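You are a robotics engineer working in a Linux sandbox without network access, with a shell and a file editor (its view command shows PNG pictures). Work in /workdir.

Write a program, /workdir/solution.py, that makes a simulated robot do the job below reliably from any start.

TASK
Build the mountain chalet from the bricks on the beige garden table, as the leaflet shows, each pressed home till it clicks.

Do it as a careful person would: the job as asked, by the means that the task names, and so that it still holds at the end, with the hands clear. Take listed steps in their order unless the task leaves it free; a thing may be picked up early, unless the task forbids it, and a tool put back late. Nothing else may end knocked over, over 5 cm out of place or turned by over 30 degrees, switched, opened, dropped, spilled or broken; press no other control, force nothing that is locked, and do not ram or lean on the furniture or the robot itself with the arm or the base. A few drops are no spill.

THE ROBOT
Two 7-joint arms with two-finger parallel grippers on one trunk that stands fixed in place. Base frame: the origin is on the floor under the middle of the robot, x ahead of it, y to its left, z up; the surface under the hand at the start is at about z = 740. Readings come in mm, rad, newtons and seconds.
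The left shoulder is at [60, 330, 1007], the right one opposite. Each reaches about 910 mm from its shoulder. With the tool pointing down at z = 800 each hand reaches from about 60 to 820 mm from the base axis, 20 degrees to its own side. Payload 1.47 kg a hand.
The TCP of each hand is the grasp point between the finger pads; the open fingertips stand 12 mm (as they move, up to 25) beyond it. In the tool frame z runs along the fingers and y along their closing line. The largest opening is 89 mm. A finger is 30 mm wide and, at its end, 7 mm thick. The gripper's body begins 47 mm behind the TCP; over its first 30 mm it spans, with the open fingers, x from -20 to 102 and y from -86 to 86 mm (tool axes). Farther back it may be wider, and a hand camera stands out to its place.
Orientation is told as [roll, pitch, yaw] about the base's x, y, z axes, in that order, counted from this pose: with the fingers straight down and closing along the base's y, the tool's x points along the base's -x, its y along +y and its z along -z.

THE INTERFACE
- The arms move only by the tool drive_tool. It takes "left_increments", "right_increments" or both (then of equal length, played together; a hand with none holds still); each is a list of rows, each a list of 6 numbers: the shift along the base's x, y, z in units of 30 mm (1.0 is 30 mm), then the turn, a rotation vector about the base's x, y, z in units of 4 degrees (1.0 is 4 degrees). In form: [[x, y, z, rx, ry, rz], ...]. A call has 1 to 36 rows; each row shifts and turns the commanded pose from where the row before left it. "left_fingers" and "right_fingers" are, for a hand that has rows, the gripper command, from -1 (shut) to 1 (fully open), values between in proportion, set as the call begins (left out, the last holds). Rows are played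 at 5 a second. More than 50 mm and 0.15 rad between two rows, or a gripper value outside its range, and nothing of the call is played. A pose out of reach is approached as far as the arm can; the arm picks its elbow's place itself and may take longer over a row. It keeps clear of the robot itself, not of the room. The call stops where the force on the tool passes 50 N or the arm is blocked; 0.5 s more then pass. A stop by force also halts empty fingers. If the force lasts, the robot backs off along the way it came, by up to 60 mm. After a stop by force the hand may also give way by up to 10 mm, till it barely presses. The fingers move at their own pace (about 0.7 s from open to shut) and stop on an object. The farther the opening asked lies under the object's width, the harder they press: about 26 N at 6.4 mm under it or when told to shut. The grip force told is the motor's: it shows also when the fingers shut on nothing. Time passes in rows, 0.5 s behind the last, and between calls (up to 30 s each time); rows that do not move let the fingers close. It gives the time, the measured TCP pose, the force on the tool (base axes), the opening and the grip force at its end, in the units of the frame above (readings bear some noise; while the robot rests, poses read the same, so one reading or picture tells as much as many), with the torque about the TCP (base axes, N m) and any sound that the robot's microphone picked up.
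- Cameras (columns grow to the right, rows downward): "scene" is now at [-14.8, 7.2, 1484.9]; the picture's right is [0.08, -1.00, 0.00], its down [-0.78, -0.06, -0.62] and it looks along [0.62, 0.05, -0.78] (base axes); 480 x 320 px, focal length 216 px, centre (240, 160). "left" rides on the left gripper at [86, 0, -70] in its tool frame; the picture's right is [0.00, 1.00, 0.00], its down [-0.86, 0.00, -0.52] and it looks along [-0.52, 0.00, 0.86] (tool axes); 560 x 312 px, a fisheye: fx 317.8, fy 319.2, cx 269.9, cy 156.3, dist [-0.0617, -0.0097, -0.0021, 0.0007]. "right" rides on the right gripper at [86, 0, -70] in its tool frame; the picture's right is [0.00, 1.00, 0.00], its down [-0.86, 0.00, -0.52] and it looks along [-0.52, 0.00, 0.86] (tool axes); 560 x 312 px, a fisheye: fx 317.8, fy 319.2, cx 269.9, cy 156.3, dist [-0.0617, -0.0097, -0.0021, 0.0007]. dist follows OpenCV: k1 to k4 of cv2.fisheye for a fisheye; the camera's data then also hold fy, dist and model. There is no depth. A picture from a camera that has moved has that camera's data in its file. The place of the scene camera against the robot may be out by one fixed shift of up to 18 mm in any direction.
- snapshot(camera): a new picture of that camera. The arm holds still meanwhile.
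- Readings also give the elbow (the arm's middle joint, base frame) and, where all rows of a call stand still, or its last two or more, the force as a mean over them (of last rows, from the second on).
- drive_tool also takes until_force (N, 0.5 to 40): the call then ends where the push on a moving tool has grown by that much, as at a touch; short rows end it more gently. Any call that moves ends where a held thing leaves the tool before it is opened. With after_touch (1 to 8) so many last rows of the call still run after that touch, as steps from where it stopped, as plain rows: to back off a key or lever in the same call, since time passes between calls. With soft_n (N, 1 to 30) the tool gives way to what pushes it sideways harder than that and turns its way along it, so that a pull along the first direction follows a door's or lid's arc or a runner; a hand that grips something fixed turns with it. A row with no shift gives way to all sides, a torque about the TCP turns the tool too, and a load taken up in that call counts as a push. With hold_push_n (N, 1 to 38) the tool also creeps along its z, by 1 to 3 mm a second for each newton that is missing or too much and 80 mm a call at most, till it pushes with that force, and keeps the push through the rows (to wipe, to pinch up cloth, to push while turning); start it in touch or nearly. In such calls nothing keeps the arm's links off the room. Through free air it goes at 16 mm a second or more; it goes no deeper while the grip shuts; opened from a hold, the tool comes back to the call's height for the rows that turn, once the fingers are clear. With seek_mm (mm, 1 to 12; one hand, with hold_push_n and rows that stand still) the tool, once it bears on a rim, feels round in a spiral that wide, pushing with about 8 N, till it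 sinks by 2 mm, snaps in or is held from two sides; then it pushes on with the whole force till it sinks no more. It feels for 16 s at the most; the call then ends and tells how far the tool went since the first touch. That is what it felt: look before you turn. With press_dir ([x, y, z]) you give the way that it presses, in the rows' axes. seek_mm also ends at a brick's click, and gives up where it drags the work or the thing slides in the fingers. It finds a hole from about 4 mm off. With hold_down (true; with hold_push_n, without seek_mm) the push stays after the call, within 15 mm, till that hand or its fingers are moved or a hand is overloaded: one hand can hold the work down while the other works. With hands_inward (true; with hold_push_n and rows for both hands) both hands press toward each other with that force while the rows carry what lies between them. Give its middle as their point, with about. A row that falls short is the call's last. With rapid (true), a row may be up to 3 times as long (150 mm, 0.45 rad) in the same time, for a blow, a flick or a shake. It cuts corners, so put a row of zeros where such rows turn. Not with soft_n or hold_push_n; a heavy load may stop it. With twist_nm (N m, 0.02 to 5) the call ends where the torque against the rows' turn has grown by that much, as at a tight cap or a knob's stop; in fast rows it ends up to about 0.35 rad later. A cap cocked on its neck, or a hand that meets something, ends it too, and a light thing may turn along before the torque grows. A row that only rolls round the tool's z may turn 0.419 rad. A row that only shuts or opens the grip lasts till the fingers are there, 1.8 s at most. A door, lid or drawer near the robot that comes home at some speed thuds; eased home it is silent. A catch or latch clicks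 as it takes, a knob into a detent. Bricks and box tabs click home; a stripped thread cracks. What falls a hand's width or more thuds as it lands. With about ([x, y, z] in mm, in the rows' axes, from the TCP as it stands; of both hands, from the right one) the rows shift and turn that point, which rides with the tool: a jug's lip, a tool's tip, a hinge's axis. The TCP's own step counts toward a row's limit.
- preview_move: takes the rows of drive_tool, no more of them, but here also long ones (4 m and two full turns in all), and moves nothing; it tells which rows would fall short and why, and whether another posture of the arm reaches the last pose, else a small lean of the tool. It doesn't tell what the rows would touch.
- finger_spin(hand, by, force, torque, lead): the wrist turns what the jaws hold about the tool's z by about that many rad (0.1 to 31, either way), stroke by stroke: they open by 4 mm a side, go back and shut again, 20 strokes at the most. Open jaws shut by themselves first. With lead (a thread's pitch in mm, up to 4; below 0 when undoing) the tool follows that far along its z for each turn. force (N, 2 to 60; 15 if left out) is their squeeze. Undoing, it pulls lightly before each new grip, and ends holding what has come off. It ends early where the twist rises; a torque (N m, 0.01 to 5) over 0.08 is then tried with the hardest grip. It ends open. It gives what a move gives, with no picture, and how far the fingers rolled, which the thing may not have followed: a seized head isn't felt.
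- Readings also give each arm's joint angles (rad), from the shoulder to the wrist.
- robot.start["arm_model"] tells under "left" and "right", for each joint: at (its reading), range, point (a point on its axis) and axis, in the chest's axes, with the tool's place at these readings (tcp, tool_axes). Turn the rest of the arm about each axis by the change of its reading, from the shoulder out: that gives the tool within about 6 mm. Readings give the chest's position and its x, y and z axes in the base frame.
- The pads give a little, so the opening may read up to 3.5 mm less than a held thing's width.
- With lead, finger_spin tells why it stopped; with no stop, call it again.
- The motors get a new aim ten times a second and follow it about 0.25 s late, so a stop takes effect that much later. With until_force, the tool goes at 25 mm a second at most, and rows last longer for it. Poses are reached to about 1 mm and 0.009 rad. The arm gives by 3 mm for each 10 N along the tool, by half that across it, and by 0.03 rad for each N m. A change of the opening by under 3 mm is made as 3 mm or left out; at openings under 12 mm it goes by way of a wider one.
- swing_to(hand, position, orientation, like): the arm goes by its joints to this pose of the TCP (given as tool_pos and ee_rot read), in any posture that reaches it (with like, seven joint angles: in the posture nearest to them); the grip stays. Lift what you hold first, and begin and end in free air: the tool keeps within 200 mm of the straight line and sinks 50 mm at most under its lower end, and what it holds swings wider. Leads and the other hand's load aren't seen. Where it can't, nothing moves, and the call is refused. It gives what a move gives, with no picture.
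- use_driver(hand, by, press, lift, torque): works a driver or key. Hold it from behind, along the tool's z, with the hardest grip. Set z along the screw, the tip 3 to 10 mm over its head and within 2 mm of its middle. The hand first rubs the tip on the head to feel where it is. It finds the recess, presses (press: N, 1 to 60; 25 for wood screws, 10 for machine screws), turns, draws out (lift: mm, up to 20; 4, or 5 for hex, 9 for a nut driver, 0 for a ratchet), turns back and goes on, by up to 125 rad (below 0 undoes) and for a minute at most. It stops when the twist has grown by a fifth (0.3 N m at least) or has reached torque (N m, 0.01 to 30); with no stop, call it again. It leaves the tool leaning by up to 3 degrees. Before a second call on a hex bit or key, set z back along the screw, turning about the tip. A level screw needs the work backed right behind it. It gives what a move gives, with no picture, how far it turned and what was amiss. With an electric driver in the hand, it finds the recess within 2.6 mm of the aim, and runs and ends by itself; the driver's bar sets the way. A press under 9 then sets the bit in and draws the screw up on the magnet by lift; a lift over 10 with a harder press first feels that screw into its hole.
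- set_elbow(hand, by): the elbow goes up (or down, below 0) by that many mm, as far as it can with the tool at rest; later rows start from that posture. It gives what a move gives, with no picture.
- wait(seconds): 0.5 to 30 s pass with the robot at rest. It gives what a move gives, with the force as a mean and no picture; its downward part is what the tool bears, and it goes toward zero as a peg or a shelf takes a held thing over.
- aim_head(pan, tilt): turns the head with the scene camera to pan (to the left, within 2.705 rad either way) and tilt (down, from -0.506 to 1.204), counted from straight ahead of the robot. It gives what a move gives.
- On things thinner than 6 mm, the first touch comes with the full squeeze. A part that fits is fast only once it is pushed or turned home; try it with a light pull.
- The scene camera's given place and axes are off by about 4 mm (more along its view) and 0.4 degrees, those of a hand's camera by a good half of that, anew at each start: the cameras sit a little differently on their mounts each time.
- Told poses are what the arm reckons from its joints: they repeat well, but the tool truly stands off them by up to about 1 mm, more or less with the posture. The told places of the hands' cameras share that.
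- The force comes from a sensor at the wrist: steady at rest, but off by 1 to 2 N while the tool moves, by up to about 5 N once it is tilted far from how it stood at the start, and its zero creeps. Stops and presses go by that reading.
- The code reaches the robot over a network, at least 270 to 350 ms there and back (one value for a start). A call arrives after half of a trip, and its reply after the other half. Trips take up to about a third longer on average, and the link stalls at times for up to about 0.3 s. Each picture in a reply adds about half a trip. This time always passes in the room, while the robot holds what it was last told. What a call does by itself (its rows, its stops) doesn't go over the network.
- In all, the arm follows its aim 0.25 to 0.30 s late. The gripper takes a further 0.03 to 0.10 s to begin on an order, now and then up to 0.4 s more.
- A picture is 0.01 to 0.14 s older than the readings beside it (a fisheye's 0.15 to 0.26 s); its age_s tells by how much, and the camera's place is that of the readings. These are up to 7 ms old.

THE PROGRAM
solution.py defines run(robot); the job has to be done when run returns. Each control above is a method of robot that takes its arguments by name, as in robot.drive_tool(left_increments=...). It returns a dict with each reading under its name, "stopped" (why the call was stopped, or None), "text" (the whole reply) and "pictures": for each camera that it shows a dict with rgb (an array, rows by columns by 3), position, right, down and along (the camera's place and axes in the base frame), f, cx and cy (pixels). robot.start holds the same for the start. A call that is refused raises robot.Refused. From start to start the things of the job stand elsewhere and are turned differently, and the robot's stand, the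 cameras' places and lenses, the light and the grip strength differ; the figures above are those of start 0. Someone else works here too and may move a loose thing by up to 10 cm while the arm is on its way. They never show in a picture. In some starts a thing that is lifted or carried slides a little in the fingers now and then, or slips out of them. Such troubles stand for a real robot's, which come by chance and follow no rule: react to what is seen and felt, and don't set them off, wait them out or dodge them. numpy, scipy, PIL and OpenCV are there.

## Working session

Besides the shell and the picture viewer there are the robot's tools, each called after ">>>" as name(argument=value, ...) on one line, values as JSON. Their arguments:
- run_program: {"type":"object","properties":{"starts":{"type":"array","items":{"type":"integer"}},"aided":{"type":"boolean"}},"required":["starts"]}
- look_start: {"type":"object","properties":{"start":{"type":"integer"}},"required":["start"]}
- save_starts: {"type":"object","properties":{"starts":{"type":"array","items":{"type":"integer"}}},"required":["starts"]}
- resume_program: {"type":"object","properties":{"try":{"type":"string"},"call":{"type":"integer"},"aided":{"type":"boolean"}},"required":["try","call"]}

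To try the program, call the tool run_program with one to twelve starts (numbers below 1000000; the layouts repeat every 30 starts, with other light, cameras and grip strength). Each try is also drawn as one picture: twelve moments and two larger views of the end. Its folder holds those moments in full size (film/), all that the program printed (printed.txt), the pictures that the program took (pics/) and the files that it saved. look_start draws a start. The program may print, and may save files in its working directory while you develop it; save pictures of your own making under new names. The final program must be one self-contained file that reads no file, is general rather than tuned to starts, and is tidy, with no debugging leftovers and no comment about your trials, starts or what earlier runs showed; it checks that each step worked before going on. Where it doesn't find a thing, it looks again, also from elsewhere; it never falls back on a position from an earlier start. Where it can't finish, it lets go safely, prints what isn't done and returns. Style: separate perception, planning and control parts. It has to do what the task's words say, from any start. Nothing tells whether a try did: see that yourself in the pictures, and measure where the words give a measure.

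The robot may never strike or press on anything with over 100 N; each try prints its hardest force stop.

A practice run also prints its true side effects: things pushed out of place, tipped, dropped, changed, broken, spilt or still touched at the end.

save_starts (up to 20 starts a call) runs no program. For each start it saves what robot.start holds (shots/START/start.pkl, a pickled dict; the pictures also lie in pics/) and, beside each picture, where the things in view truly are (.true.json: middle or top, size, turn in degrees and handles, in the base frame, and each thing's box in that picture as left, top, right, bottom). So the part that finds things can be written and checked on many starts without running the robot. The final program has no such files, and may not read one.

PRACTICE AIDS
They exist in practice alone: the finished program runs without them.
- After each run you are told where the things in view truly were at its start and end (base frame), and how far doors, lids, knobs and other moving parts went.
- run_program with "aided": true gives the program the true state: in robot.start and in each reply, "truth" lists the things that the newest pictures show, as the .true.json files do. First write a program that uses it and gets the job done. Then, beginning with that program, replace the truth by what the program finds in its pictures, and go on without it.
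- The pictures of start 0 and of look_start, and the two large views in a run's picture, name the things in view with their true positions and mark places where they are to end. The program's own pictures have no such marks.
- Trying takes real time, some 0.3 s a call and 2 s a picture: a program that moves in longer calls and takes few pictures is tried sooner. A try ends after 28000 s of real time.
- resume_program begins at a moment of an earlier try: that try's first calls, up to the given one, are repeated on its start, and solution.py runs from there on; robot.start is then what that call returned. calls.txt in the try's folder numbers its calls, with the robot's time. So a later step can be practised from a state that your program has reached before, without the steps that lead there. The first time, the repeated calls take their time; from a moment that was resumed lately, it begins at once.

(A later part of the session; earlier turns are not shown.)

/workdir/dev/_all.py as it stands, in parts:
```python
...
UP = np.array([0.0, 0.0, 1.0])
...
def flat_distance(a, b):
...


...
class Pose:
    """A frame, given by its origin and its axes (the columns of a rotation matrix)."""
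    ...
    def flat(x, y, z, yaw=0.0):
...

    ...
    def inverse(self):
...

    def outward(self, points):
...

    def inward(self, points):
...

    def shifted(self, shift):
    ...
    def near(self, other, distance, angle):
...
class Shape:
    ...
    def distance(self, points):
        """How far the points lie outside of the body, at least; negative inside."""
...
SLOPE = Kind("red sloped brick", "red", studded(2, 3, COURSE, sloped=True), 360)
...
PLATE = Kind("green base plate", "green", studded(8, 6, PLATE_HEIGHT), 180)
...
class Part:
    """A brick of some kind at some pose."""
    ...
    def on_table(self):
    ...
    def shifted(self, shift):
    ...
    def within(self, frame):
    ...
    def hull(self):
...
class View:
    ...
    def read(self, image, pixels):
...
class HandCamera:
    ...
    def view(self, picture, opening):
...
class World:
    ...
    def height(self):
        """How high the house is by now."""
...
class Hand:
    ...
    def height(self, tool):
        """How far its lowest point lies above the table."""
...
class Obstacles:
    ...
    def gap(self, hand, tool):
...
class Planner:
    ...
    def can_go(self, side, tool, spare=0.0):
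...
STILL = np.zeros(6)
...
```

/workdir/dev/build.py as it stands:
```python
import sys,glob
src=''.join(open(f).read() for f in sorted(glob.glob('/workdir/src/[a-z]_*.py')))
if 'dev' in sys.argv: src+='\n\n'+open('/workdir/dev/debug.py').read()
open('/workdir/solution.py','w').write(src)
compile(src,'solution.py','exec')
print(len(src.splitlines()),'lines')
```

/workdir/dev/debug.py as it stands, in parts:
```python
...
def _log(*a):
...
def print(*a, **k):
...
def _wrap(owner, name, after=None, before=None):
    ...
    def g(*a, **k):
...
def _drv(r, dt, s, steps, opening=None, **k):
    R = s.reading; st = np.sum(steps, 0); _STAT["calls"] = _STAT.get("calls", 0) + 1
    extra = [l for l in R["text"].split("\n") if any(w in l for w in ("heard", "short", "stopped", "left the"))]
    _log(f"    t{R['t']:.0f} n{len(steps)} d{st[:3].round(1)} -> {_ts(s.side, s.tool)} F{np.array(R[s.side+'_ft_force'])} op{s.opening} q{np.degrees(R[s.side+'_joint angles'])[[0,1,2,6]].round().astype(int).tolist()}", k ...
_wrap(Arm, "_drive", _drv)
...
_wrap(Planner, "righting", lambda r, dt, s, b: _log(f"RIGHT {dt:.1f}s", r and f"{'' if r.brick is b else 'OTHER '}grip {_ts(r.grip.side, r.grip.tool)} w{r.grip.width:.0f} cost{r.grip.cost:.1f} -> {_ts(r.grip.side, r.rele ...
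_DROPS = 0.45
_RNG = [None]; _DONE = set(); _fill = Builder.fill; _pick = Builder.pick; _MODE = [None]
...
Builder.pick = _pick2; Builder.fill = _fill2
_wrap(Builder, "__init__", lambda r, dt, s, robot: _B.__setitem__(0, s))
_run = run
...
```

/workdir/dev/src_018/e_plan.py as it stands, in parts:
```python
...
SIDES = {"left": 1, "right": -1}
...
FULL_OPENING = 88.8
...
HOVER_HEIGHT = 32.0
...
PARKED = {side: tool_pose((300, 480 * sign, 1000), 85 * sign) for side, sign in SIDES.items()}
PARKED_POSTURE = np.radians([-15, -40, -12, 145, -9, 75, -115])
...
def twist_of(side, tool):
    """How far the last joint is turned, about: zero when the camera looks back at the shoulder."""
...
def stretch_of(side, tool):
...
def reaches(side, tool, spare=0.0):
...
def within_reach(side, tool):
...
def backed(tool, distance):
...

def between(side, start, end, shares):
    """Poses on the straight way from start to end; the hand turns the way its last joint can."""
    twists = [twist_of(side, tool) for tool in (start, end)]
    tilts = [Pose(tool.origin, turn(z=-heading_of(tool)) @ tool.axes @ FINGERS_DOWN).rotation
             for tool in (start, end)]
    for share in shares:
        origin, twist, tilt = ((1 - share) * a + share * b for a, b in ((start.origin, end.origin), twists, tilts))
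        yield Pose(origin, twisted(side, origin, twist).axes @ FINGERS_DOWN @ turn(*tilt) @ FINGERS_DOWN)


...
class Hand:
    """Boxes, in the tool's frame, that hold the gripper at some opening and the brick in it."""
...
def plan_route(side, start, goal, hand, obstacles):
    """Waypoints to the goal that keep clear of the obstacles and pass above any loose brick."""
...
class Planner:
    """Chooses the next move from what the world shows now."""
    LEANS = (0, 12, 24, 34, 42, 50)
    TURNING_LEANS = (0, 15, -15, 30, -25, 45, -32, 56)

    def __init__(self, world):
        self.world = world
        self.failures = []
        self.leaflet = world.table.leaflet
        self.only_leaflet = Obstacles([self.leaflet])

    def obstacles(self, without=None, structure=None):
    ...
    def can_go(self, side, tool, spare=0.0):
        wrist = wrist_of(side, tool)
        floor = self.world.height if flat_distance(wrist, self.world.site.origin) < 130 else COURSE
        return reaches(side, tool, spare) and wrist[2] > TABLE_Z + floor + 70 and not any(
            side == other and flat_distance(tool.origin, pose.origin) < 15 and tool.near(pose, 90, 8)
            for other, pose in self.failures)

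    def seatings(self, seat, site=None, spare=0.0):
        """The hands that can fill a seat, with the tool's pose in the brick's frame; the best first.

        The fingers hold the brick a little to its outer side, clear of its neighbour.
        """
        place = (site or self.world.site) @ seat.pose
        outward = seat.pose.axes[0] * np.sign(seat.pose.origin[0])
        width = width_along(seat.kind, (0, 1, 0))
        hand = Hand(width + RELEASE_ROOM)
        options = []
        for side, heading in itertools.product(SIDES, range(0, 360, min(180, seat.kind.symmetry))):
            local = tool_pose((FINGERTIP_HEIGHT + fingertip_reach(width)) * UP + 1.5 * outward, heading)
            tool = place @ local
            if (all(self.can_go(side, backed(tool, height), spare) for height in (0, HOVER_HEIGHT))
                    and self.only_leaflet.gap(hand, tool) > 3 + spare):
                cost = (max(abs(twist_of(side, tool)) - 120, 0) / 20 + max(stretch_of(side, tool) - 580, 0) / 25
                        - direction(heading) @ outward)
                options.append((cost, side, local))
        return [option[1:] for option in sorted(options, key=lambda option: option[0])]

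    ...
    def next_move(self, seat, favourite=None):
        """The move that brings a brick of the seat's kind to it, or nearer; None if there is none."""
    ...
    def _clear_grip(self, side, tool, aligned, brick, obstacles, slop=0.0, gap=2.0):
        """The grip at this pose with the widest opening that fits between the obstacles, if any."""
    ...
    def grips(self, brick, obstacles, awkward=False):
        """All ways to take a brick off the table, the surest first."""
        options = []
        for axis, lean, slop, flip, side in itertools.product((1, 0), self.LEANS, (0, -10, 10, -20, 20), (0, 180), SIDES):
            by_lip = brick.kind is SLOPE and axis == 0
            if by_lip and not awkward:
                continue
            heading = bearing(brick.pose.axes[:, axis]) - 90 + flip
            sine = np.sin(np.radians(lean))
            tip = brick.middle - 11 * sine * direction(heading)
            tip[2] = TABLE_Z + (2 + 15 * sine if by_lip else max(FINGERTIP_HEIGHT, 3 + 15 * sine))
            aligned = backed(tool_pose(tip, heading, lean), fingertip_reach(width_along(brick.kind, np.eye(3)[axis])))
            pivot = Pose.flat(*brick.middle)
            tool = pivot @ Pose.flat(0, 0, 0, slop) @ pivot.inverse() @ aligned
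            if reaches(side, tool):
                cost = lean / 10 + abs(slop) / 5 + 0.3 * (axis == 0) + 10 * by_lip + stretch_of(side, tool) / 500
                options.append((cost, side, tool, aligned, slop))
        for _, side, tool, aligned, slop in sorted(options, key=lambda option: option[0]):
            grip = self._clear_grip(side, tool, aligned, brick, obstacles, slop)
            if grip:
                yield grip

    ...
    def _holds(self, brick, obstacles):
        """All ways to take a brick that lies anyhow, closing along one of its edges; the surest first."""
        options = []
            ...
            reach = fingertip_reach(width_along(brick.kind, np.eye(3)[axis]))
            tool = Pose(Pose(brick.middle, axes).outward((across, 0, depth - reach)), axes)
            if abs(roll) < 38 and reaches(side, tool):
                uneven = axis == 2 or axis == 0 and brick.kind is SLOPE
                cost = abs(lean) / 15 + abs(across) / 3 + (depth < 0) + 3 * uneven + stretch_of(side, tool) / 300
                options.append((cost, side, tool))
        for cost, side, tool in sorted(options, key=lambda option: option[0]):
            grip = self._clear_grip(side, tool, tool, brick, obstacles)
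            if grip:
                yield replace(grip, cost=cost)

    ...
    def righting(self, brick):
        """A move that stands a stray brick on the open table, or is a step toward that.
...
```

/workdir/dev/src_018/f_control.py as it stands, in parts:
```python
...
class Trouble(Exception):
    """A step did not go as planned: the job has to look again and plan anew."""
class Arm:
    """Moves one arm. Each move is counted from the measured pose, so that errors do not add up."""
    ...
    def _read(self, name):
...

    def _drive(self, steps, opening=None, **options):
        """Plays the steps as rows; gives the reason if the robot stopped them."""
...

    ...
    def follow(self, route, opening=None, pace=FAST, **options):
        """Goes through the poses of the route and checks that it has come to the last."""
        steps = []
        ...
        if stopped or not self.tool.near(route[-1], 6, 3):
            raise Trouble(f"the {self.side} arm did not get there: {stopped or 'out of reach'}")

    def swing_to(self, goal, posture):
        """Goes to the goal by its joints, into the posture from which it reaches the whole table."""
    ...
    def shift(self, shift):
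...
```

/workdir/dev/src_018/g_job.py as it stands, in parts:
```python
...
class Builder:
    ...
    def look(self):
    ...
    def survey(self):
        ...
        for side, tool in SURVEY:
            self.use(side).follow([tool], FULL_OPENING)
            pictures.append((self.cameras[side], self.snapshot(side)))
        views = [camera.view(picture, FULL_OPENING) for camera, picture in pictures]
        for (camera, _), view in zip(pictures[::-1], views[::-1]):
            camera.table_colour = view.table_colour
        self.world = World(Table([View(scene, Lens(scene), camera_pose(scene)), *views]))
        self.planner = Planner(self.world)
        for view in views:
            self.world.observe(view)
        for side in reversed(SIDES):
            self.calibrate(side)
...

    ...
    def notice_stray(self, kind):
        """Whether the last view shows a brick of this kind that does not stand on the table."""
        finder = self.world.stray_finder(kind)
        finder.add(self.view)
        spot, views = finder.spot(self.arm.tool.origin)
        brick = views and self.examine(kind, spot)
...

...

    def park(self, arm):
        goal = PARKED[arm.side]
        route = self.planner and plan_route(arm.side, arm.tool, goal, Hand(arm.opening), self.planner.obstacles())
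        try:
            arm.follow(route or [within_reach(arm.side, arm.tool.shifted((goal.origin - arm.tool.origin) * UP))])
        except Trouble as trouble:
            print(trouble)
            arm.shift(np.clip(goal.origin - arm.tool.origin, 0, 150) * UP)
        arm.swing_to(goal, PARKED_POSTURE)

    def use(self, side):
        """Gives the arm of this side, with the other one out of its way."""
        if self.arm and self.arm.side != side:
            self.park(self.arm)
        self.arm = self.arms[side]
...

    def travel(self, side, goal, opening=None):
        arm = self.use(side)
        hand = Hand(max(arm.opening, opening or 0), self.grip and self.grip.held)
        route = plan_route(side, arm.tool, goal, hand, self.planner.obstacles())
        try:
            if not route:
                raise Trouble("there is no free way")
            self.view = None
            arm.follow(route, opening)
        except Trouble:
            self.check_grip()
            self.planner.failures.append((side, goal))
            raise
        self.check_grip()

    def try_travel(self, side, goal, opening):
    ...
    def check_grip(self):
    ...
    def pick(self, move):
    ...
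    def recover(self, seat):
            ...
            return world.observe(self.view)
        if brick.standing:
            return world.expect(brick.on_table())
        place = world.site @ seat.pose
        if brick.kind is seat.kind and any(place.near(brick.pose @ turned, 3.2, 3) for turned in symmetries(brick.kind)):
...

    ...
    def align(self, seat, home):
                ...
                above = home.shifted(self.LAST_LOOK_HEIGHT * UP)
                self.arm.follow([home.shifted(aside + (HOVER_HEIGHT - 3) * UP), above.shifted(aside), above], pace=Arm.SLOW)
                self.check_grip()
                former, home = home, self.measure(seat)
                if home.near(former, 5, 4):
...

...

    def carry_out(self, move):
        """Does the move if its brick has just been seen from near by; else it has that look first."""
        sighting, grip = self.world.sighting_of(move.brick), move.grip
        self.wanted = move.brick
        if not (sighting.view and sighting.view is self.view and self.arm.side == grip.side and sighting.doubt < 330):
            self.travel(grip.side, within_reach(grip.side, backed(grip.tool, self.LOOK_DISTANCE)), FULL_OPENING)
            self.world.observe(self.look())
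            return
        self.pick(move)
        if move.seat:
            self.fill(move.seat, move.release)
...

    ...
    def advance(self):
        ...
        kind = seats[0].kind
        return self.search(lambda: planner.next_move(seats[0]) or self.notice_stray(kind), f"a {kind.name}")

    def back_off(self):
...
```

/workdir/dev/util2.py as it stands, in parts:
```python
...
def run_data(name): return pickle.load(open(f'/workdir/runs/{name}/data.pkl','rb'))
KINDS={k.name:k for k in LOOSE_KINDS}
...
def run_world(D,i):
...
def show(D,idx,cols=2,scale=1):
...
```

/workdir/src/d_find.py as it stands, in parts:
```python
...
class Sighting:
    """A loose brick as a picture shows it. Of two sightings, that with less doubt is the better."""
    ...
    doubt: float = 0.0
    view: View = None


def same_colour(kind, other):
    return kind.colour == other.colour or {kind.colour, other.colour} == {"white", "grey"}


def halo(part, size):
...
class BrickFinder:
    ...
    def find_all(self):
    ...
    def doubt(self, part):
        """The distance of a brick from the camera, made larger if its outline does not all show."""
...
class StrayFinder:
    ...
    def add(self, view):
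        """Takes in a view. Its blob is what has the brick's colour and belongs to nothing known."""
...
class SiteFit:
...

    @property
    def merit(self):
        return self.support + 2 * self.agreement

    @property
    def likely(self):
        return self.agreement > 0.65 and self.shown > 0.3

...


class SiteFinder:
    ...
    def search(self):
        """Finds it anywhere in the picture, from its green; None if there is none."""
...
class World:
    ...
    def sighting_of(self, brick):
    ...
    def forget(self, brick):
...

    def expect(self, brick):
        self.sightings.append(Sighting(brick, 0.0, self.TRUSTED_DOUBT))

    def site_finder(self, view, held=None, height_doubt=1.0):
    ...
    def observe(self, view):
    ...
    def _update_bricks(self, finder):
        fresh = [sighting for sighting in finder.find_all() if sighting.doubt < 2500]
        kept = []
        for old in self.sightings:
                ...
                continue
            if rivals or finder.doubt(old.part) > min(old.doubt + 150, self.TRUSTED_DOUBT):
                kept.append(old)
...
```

View /workdir/v/m.png

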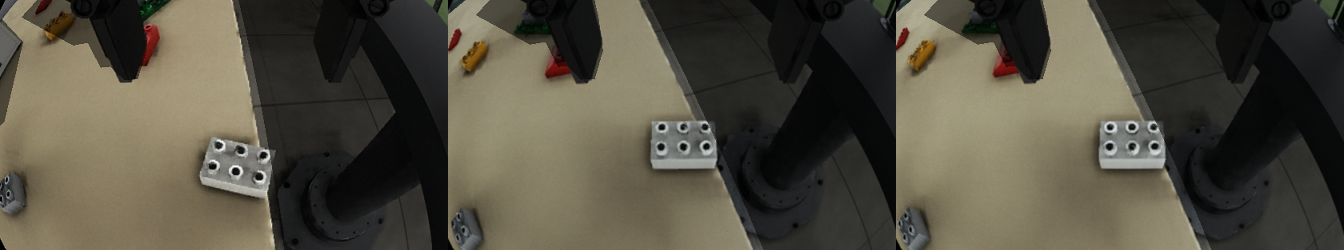

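```bash
cd /workdir && python - <<'E'
def sub(p,a,b,n=1):
    s=open(p).read(); assert s.count(a)==n,(p,a,s.count(a)); open(p,'w').write(s.replace(a,b))
p='src/f_control.py'
sub(p,'''    def _drive(self''','''    @property
    def flipped(self):
        """Whether the wrist has come back from a lean the wrong way round; it then reaches little."""
        roll, bend = self._read("joint angles")[4:6]
        return bend < 0 and abs(roll) > np.pi / 2

    def _drive(self''')
p='src/g_job.py'
sub(p,'''    def park(self, arm):
        goal = PARKED[arm.side]
        route = self.planner and plan_route(arm.side, arm.tool, goal, Hand(arm.opening), self.planner.obstacles())
        try:
            arm.follow(route or [within_reach(arm.side, arm.tool.shifted((goal.origin - arm.tool.origin) * UP))])
        except Trouble as trouble:
            print(trouble)
            arm.shift(np.clip(goal.origin - arm.tool.origin, 0, 150) * UP)
        arm.swing_to(goal, PARKED_POSTURE)
''','''    def head_for(self, goal, opening=None):
        """Takes the hand to the goal on a free way; gives what went wrong, if anything did."""
        arm, self.view = self.arm, None
        hand = Hand(max(arm.opening, opening or 0), self.grip and self.grip.held)
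        route = self.planner and plan_route(arm.side, arm.tool, goal, hand, self.planner.obstacles())
        return arm.follow(route, opening) if route else "there is no free way"

    def park(self):
        goal = PARKED[self.arm.side]
        if self.head_for(goal):
            self.arm.shift(np.clip(goal.origin - self.arm.tool.origin, 0, 200) * UP)
        self.arm.swing_to(goal, PARKED_POSTURE)
''')
sub(p,'self.park(self.arm)','self.park()',2)
sub(p,'''        arm = self.use(side)
        hand = Hand(max(arm.opening, opening or 0), self.grip and self.grip.held)
        route = plan_route(side, arm.tool, goal, hand, self.planner.obstacles())
        try:
            if not route:
                raise Trouble("there is no free way")
            self.view = None
            arm.follow(route, opening)
        except Trouble:
            self.check_grip()
            self.planner.failures.append((side, goal))
            raise
        self.check_grip()
''','''        self.use(side)
        fault = self.head_for(goal, opening)
        if self.arm.flipped:
            self.park()
            fault = self.head_for(goal, opening)
        self.check_grip()
        if fault:
            self.planner.failures.append((side, goal))
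            raise Trouble(fault)
''')
sub(p,'''            self.use(side).follow([tool], FULL_OPENING)
''','''            self.use(side).follow([tool], FULL_OPENING)
''')
sub(p,'''                self.arm.follow([home.shifted(aside + (HOVER_HEIGHT - 3) * UP), above.shifted(aside), above], pace=Arm.SLOW)
                self.check_grip()
''','''                way_in = [home.shifted(aside + (HOVER_HEIGHT - 3) * UP), above.shifted(aside), above]
                if self.arm.follow(way_in, pace=Arm.SLOW):
                    break
                self.check_grip()
''')
sub(p,'''        finder.add(self.view)
        spot, views = finder.spot(self.arm.tool.origin)''','''        finder.add(self.view or self.look())
        spot, views = finder.spot(self.arm.tool.origin)''')
sub(p,'''        return self.search(lambda: planner.next_move(seats[0]) or self.notice_stray(kind), f"a {kind.name}")
''','''        if not self.notice_stray(kind):
            self.search(lambda: planner.next_move(seats[0]) or self.notice_stray(kind), f"a {kind.name}")
''')
sub(p,'''        if brick.standing:
            return world.expect(brick.on_table())
''','''        world.make_room(brick)
        if brick.standing:
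            return world.expect(brick.on_table(), self.view)
''')
sub(p,'''        """Does the move if its brick has just been seen from near by; else it has that look first."""
        sighting, grip = self.world.sighting_of(move.brick), move.grip
        self.wanted = move.brick
        if not (sighting.view and sighting.view is self.view and self.arm.side == grip.side and sighting.doubt < 330):
            self.travel(grip.side, within_reach(grip.side, backed(grip.tool, self.LOOK_DISTANCE)), FULL_OPENING)
            self.world.observe(self.look())
            return
        self.pick(move)
''','''        """Does the move if its brick has just been seen from near by; else it has that look first."""
        sighting, side = self.world.sighting_of(move.brick), move.grip.side
        self.wanted = move.brick
        if not (sighting.view and sighting.view is self.view and self.arm.side == side and sighting.clear):
            return self.inspect(move.brick, side, within_reach(side, backed(move.grip.tool, self.LOOK_DISTANCE)))
        self.pick(move)
''')
sub(p,'''    def carry_out(self, move):''','''    def inspect(self, brick, side, tool):
        """Has a close look at a brick. If it has just had that look, the brick needs examining."""
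        if self.view and self.arm.side == side and self.arm.tool.near(tool, 8, 5):
            self.world.forget(brick)
            self.world.strays.append(brick)
        else:
            self.travel(side, tool, FULL_OPENING)
            self.world.observe(self.look())

    def carry_out(self, move):''')
p='src/f_control.py'
sub(p,'''        """Goes through the poses of the route and checks that it has come to the last."""''','''        """Goes through the poses of the route; gives the reason if it has not come to the last."""''')
sub(p,'''            raise Trouble(f"the {self.side} arm did not get there: {stopped or 'out of reach'}")
''','''            return f"the {self.side} arm did not get there: {stopped or 'out of reach'}"
        return None
''')
p='src/d_find.py'
sub(p,'''    view: View = None

''','''    view: View = None

    @property
    def clear(self):
        return self.doubt < 330

''')
sub(p,'''    def expect(self, brick):
        self.sightings.append(Sighting(brick, 0.0, self.TRUSTED_DOUBT))
''','''    def expect(self, brick, view=None):
        """Takes note of a standing brick that was put there, or was examined last in this view."""
        self.sightings.append(Sighting(brick, 0.0, 0.0 if view else self.TRUSTED_DOUBT, view))

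    def make_room(self, brick):
        """Forgets whatever was taken to stand where this brick is."""
        for other in self.loose:
            if same_colour(other.kind, brick.kind) and np.linalg.norm(other.middle - brick.middle) < 22:
                self.forget(other)
''')
sub(p,'''        fresh = [sighting for sighting in finder.find_all() if sighting.doubt < 2500]
''','''        fresh = [sighting for sighting in finder.find_all() if sighting.doubt < 2500 and (
            self.site_lost or PLATE.shape.distance(self.site.inward(sighting.part.pose.origin)) > 4)]
''')
sub(p,'''            if rivals or finder.doubt(old.part) > min(old.doubt + 150, self.TRUSTED_DOUBT):''','''            if rivals or finder.doubt(old.part) > min(max(old.doubt, 200) + 150, self.TRUSTED_DOUBT):''')
p='src/e_plan.py'
sub(p,'''            side == other and flat_distance(tool.origin, pose.origin) < 15 and tool.near(pose, 90, 8)''','''            side == other and np.hypot(*pose.inward(tool.origin)[:2]) < 15 and tool.near(pose, 90, 8)''')
sub(p,'''            pivot = Pose.flat(*brick.middle)
            tool = pivot @ Pose.flat(0, 0, 0, slop) @ pivot.inverse() @ aligned
''','''            tool = swivelled(aligned, brick.middle, slop)
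''')
sub(p,'''def between(side''','''def swivelled(tool, pivot, angle):
    return Pose.flat(*pivot, angle) @ tool.shifted(-pivot)


def between(side''')
sub(p,'''            tool = Pose(Pose(brick.middle, axes).outward((across, 0, depth - reach)), axes)
            if abs(roll) < 38 and reaches(side, tool):
                uneven = axis == 2 or axis == 0 and brick.kind is SLOPE
                cost = abs(lean) / 15 + abs(across) / 3 + (depth < 0) + 3 * uneven + stretch_of(side, tool) / 300
                options.append((cost, side, tool))
        for cost, side, tool in sorted(options, key=lambda option: option[0]):
            grip = self._clear_grip(side, tool, tool, brick, obstacles)
''','''            aligned = Pose(Pose(brick.middle, axes).outward((across, 0, depth - reach)), axes)
            uneven = axis == 2 or axis == 0 and brick.kind is SLOPE
            for slop in self.SLOPS if abs(roll) < 38 else ():
                tool = swivelled(aligned, brick.middle, slop)
                if reaches(side, tool):
                    cost = abs(lean) / 15 + abs(across) / 3 + abs(slop) / 3 + (depth < 0) + 3 * uneven
                    options.append((cost + stretch_of(side, tool) / 300, side, tool, aligned, slop))
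                    break
        for cost, side, tool, aligned, slop in sorted(options, key=lambda option: option[0]):
            grip = self._clear_grip(side, tool, aligned, brick, obstacles, slop)
''')
sub(p,'''itertools.product((1, 0), self.LEANS, (0, -10, 10, -20, 20), (0, 180), SIDES)''','''itertools.product((1, 0), self.LEANS, self.SLOPS, (0, 180), SIDES)''')
sub(p,'''    TURNING_LEANS''','''    SLOPS = (0, -10, 10, -20, 20)
    TURNING_LEANS''')
E
cd dev; cat > t41.py <<'E'
from util2 import *
def ts(side,p): return f"{side[0]} {p.origin.round()} tw{twist_of(side,p):.0f} ln{np.degrees(np.arcsin(p.axes[2,0])):.0f} st{stretch_of(side,p):.0f}"
for run in ('018_start124','018_start119'):
    D=run_data(run); e=D['examined'][-1]; w=run_world(D,e['last']-1)
    for n,o,a in e['loose']: w.expect(Part(KINDS[n],Pose(o,a)))
    b=Part(KINDS[e['kind']],Pose(*e['found'])); w.make_room(b); w.strays=[b]; P=Planner(w)
    print(w.table.leaflet.pose.origin,w.table.leaflet.pose.yaw)
    H=list(P._holds(b,P.obstacles(without=b))); print(len(H),[ts(g.side,g.tool) for g in H[:3]])
    t=time.time();m=P.righting(b); print(m and (ts(m.grip.side,m.grip.tool),m.grip.slop,m.grip.width,ts(m.grip.side,m.release),m.grip.held.within(m.release).pose.tilt),time.time()-t)
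E
python t41.py
```

```text
[795.  20. 740.] -6.000000000000001
0 []
None 0.26665472984313965
[825. 105. 740.] 8.0
99 ['r [627. -55. 780.] tw38 ln0 st554', 'r [627. -55. 780.] tw-142 ln0 st554', 'l [627. -55. 780.] tw99 ln0 st609']
('r [627. -55. 780.] tw38 ln0 st554', 0, 47.599999999999994, 'r [ 640. -180.  769.] tw50 ln0 st523', 0.0179752941767244) 0.7316684722900391
```

```bash
cd /workdir/dev; cat > t42.py <<'E'
from util2 import *
def ts(side,p): return f"{side[0]} {p.origin.round()} tw{twist_of(side,p):.0f} ln{np.degrees(np.arcsin(p.axes[2,0])):.0f} st{stretch_of(side,p):.0f}"
D=run_data('018_start124'); e=D['examined'][-1]; w=run_world(D,e['last']-1)
b=Part(KINDS[e['kind']],Pose(*e['found'])); w.strays=[b]; P=Planner(w); ob=P.obstacles(without=b)
f=P._clear_grip; R=[]
def g(side,tool,aligned,brick,obst,slop=0):
    held=brick.within(aligned.inverse()); wd=np.ptp(held.hull[:,1]); h=Hand(wd+8+.5*abs(slop))
    R.append((ts(side,tool),slop,round(wd),P.can_go(side,tool),reaches(side,backed(tool,30),-3),round(h.height(tool),1),round(ob.gap(h,tool),1))); return None
P._clear_grip=g; list(P._holds(b,ob)); print(len(R))
for r in sorted(R,key=lambda r:-min(r[-1]-2,r[-2]-1))[:10]: print(r)
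show(D,range(e['first'],e['last']),3,0.7)
E
python t42.py
```

```text
55
('l [778. 174. 777.] tw27 ln28 st598', 0, 32, True, True, np.float64(0.7), np.float64(4.2))
('l [771. 173. 775.] tw28 ln41 st554', 0, 32, True, True, np.float64(-0.9), np.float64(8.8))
('l [767. 173. 772.] tw28 ln51 st531', 0, 32, True, True, np.float64(-1.9), np.float64(11.6))
('l [776. 203. 769.] tw-65 ln30 st610', 0, 48, True, True, np.float64(2.6), np.float64(-1.2))
('l [778. 196. 773.] tw-64 ln30 st612', 0, 48, True, True, np.float64(6.6), np.float64(-1.5))
('l [780. 189. 777.] tw-64 ln30 st614', 0, 48, True, True, np.float64(10.6), np.float64(-1.5))
('l [771. 173. 773.] tw28 ln28 st592', 0, 32, True, True, np.float64(-3.1), np.float64(7.2))
('l [780. 176. 773.] tw27 ln28 st599', 0, 32, True, True, np.float64(-3.4), np.float64(-0.5))
('l [777. 201. 770.] tw-65 ln45 st601', 0, 48, True, True, np.float64(3.1), np.float64(-2.5))
('l [775. 206. 764.] tw-65 ln45 st601', 0, 48, True, True, np.float64(-2.5), np.float64(-2.5))
```

View /workdir/v/m.png

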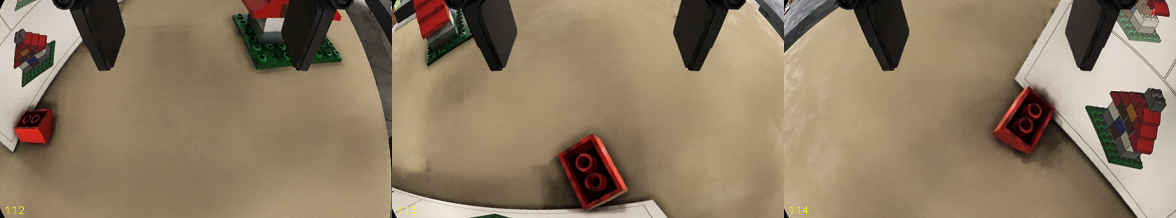

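```bash
cd /workdir && python - <<'E'
def sub(p,a,b,n=1):
    s=open(p).read(); assert s.count(a)==n,(p,a,s.count(a)); open(p,'w').write(s.replace(a,b))
p='src/e_plan.py'
sub(p,'''        options = []
        for axis, sign, lean, across, depth, side in itertools.product(
                range(3), (1, -1), self.TURNING_LEANS, (0, -8, 8), (4, -1), SIDES):''','''        options = []
        for axis, sign, lean, across, depth, side in itertools.product(
                range(3), (1, -1), self.TURNING_LEANS, (0, -8, 8), (4, -1, -5), SIDES):''')
sub(p,'''abs(slop) / 3 + (depth < 0) + 3 * uneven''','''abs(slop) / 3 + (4 - depth) ** 2 / 20 + 3 * uneven''')
p='dev/debug.py'
s=open(p).read(); a=s.index('_DROPS = 0.45'); b=s.index('_wrap(Builder, "__init__"')
s=s[:a]+'''_DROPS = 0.3
_RNG = [None]; _DUE = [None]; _drive0 = Arm._drive
def _picked(r, dt, s, move):
    if _RNG[0] is None: _RNG[0] = np.random.default_rng(int(abs(s.robot.start["left_tool_pos"][0]) * 10))
    _DUE[0] = (int(_RNG[0].integers(3, 22)), s.grip) if _RNG[0].random() < _DROPS and _STAT.get("drops", 0) < 8 else None
_wrap(Builder, "pick", _picked)
def _drive2(s, steps, opening=None, **k):
    if not _DUE[0]: return _drive0(s, steps, opening, **k)
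    (n, grip), _DUE[0] = _DUE[0], None
    _drive0(s, steps[:n]); _log(f"DROP row{n}/{len(steps)} {grip.held.kind.name} at {s.tool.origin.round()}"); _STAT["drops"] = _STAT.get("drops", 0) + 1
    _drive0(s, [*steps[n:], STILL, STILL], grip.width + 10)
    return _drive0(s, [STILL] * 3, 0.0)
Arm._drive = _drive2
_wrap(Builder, "head_for", lambda r, dt, s, *a: (r or s.arm.flipped) and _log("FAULT", r, "flipped" if s.arm.flipped else ""))
'''+s[b:]
s=s.replace("[[0,1,2,6]].round()","[[2,4,5,6]].round()")
open(p,'w').write(s)
E
cd dev; python t41.py; cat t35.py | head -40
```

```text
[795.  20. 740.] -6.000000000000001
2 ['l [776. 172. 780.] tw28 ln28 st597', 'l [769. 171. 777.] tw28 ln41 st552']
('l [769. 171. 777.] tw28 ln41 st552', 0, 31.60000000000004, 'l [562. 126. 786.] tw37 ln-32 st584', 102.93143282466198) 0.19434118270874023
[825. 105. 740.] 8.0
156 ['r [627. -55. 780.] tw38 ln0 st554', 'r [627. -55. 780.] tw-142 ln0 st554', 'l [627. -55. 780.] tw99 ln0 st609']
('r [627. -55. 780.] tw38 ln0 st554', 0, 47.599999999999994, 'r [ 640. -180.  769.] tw50 ln0 st523', 0.0179752941767244) 1.0768768787384033
# replay of the job code against stored pictures for smoke-testing
from util2 import *
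D=run_data('016_start109'); w=run_world(D,90); P=Planner(w)
F=w.stray_finder(SLOPE)
for i in (90,91,92): F.add(run_view(D,i)); spot,n=F.spot(np.array([600,73,740.]))
s=F.fit(spot); b=s.part; print(b.middle,b.pose.tilt,s.merit,b.standing,w.height)
w.strays.append(b); w.observe(run_view(D,92)); print([(q.kind.name,q.middle) for q in w.loose])
m=P.righting(b); print(m.grip.tool.origin,m.release.origin)
print(P.put_away(m.grip,m.grip.tool).origin)
r=plan_route(m.grip.side,m.grip.tool,m.release.shifted(18*UP),Hand(47,m.grip.held),P.obstacles(without=b)); print([t.origin for t in r])
D=run_data('016_start109'); w=run_world(D,6); w.built=[]; w.site=run_world(D,20).site; w.site_lost=False
for i in range(1,5): w.observe(run_view(D,i))
print(len(w.loose)); P=Planner(w); m=P.next_move(CHALET[0]); print(m.grip.tool.origin, m.seat is not None)
```

```bash
cd /workdir && python dev/build.py dev && cd dev && python t35.py && python -m pyflakes ../solution.py 2>/dev/null | head; cd ..; rm -rf dev/src_019; cp -r src dev/src_019; cp solution.py dev/solution_019.py
```

```text
2309 lines
[609.59 127.1  747.84] 140.05021867989555 1.702487737568859 False 106.5
[('small grey brick', array([578.57,  26.88, 749.6 ]))]
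[593.81 124.31 768.3 ] [595.32 132.68 775.09]
[539.61 103.32 775.09]
[array([593.81, 124.31, 814.95]), array([595.32, 132.68, 814.95]), array([595.32, 132.68, 793.09])]
16
[ 628.56 -212.7   770.73] True
```

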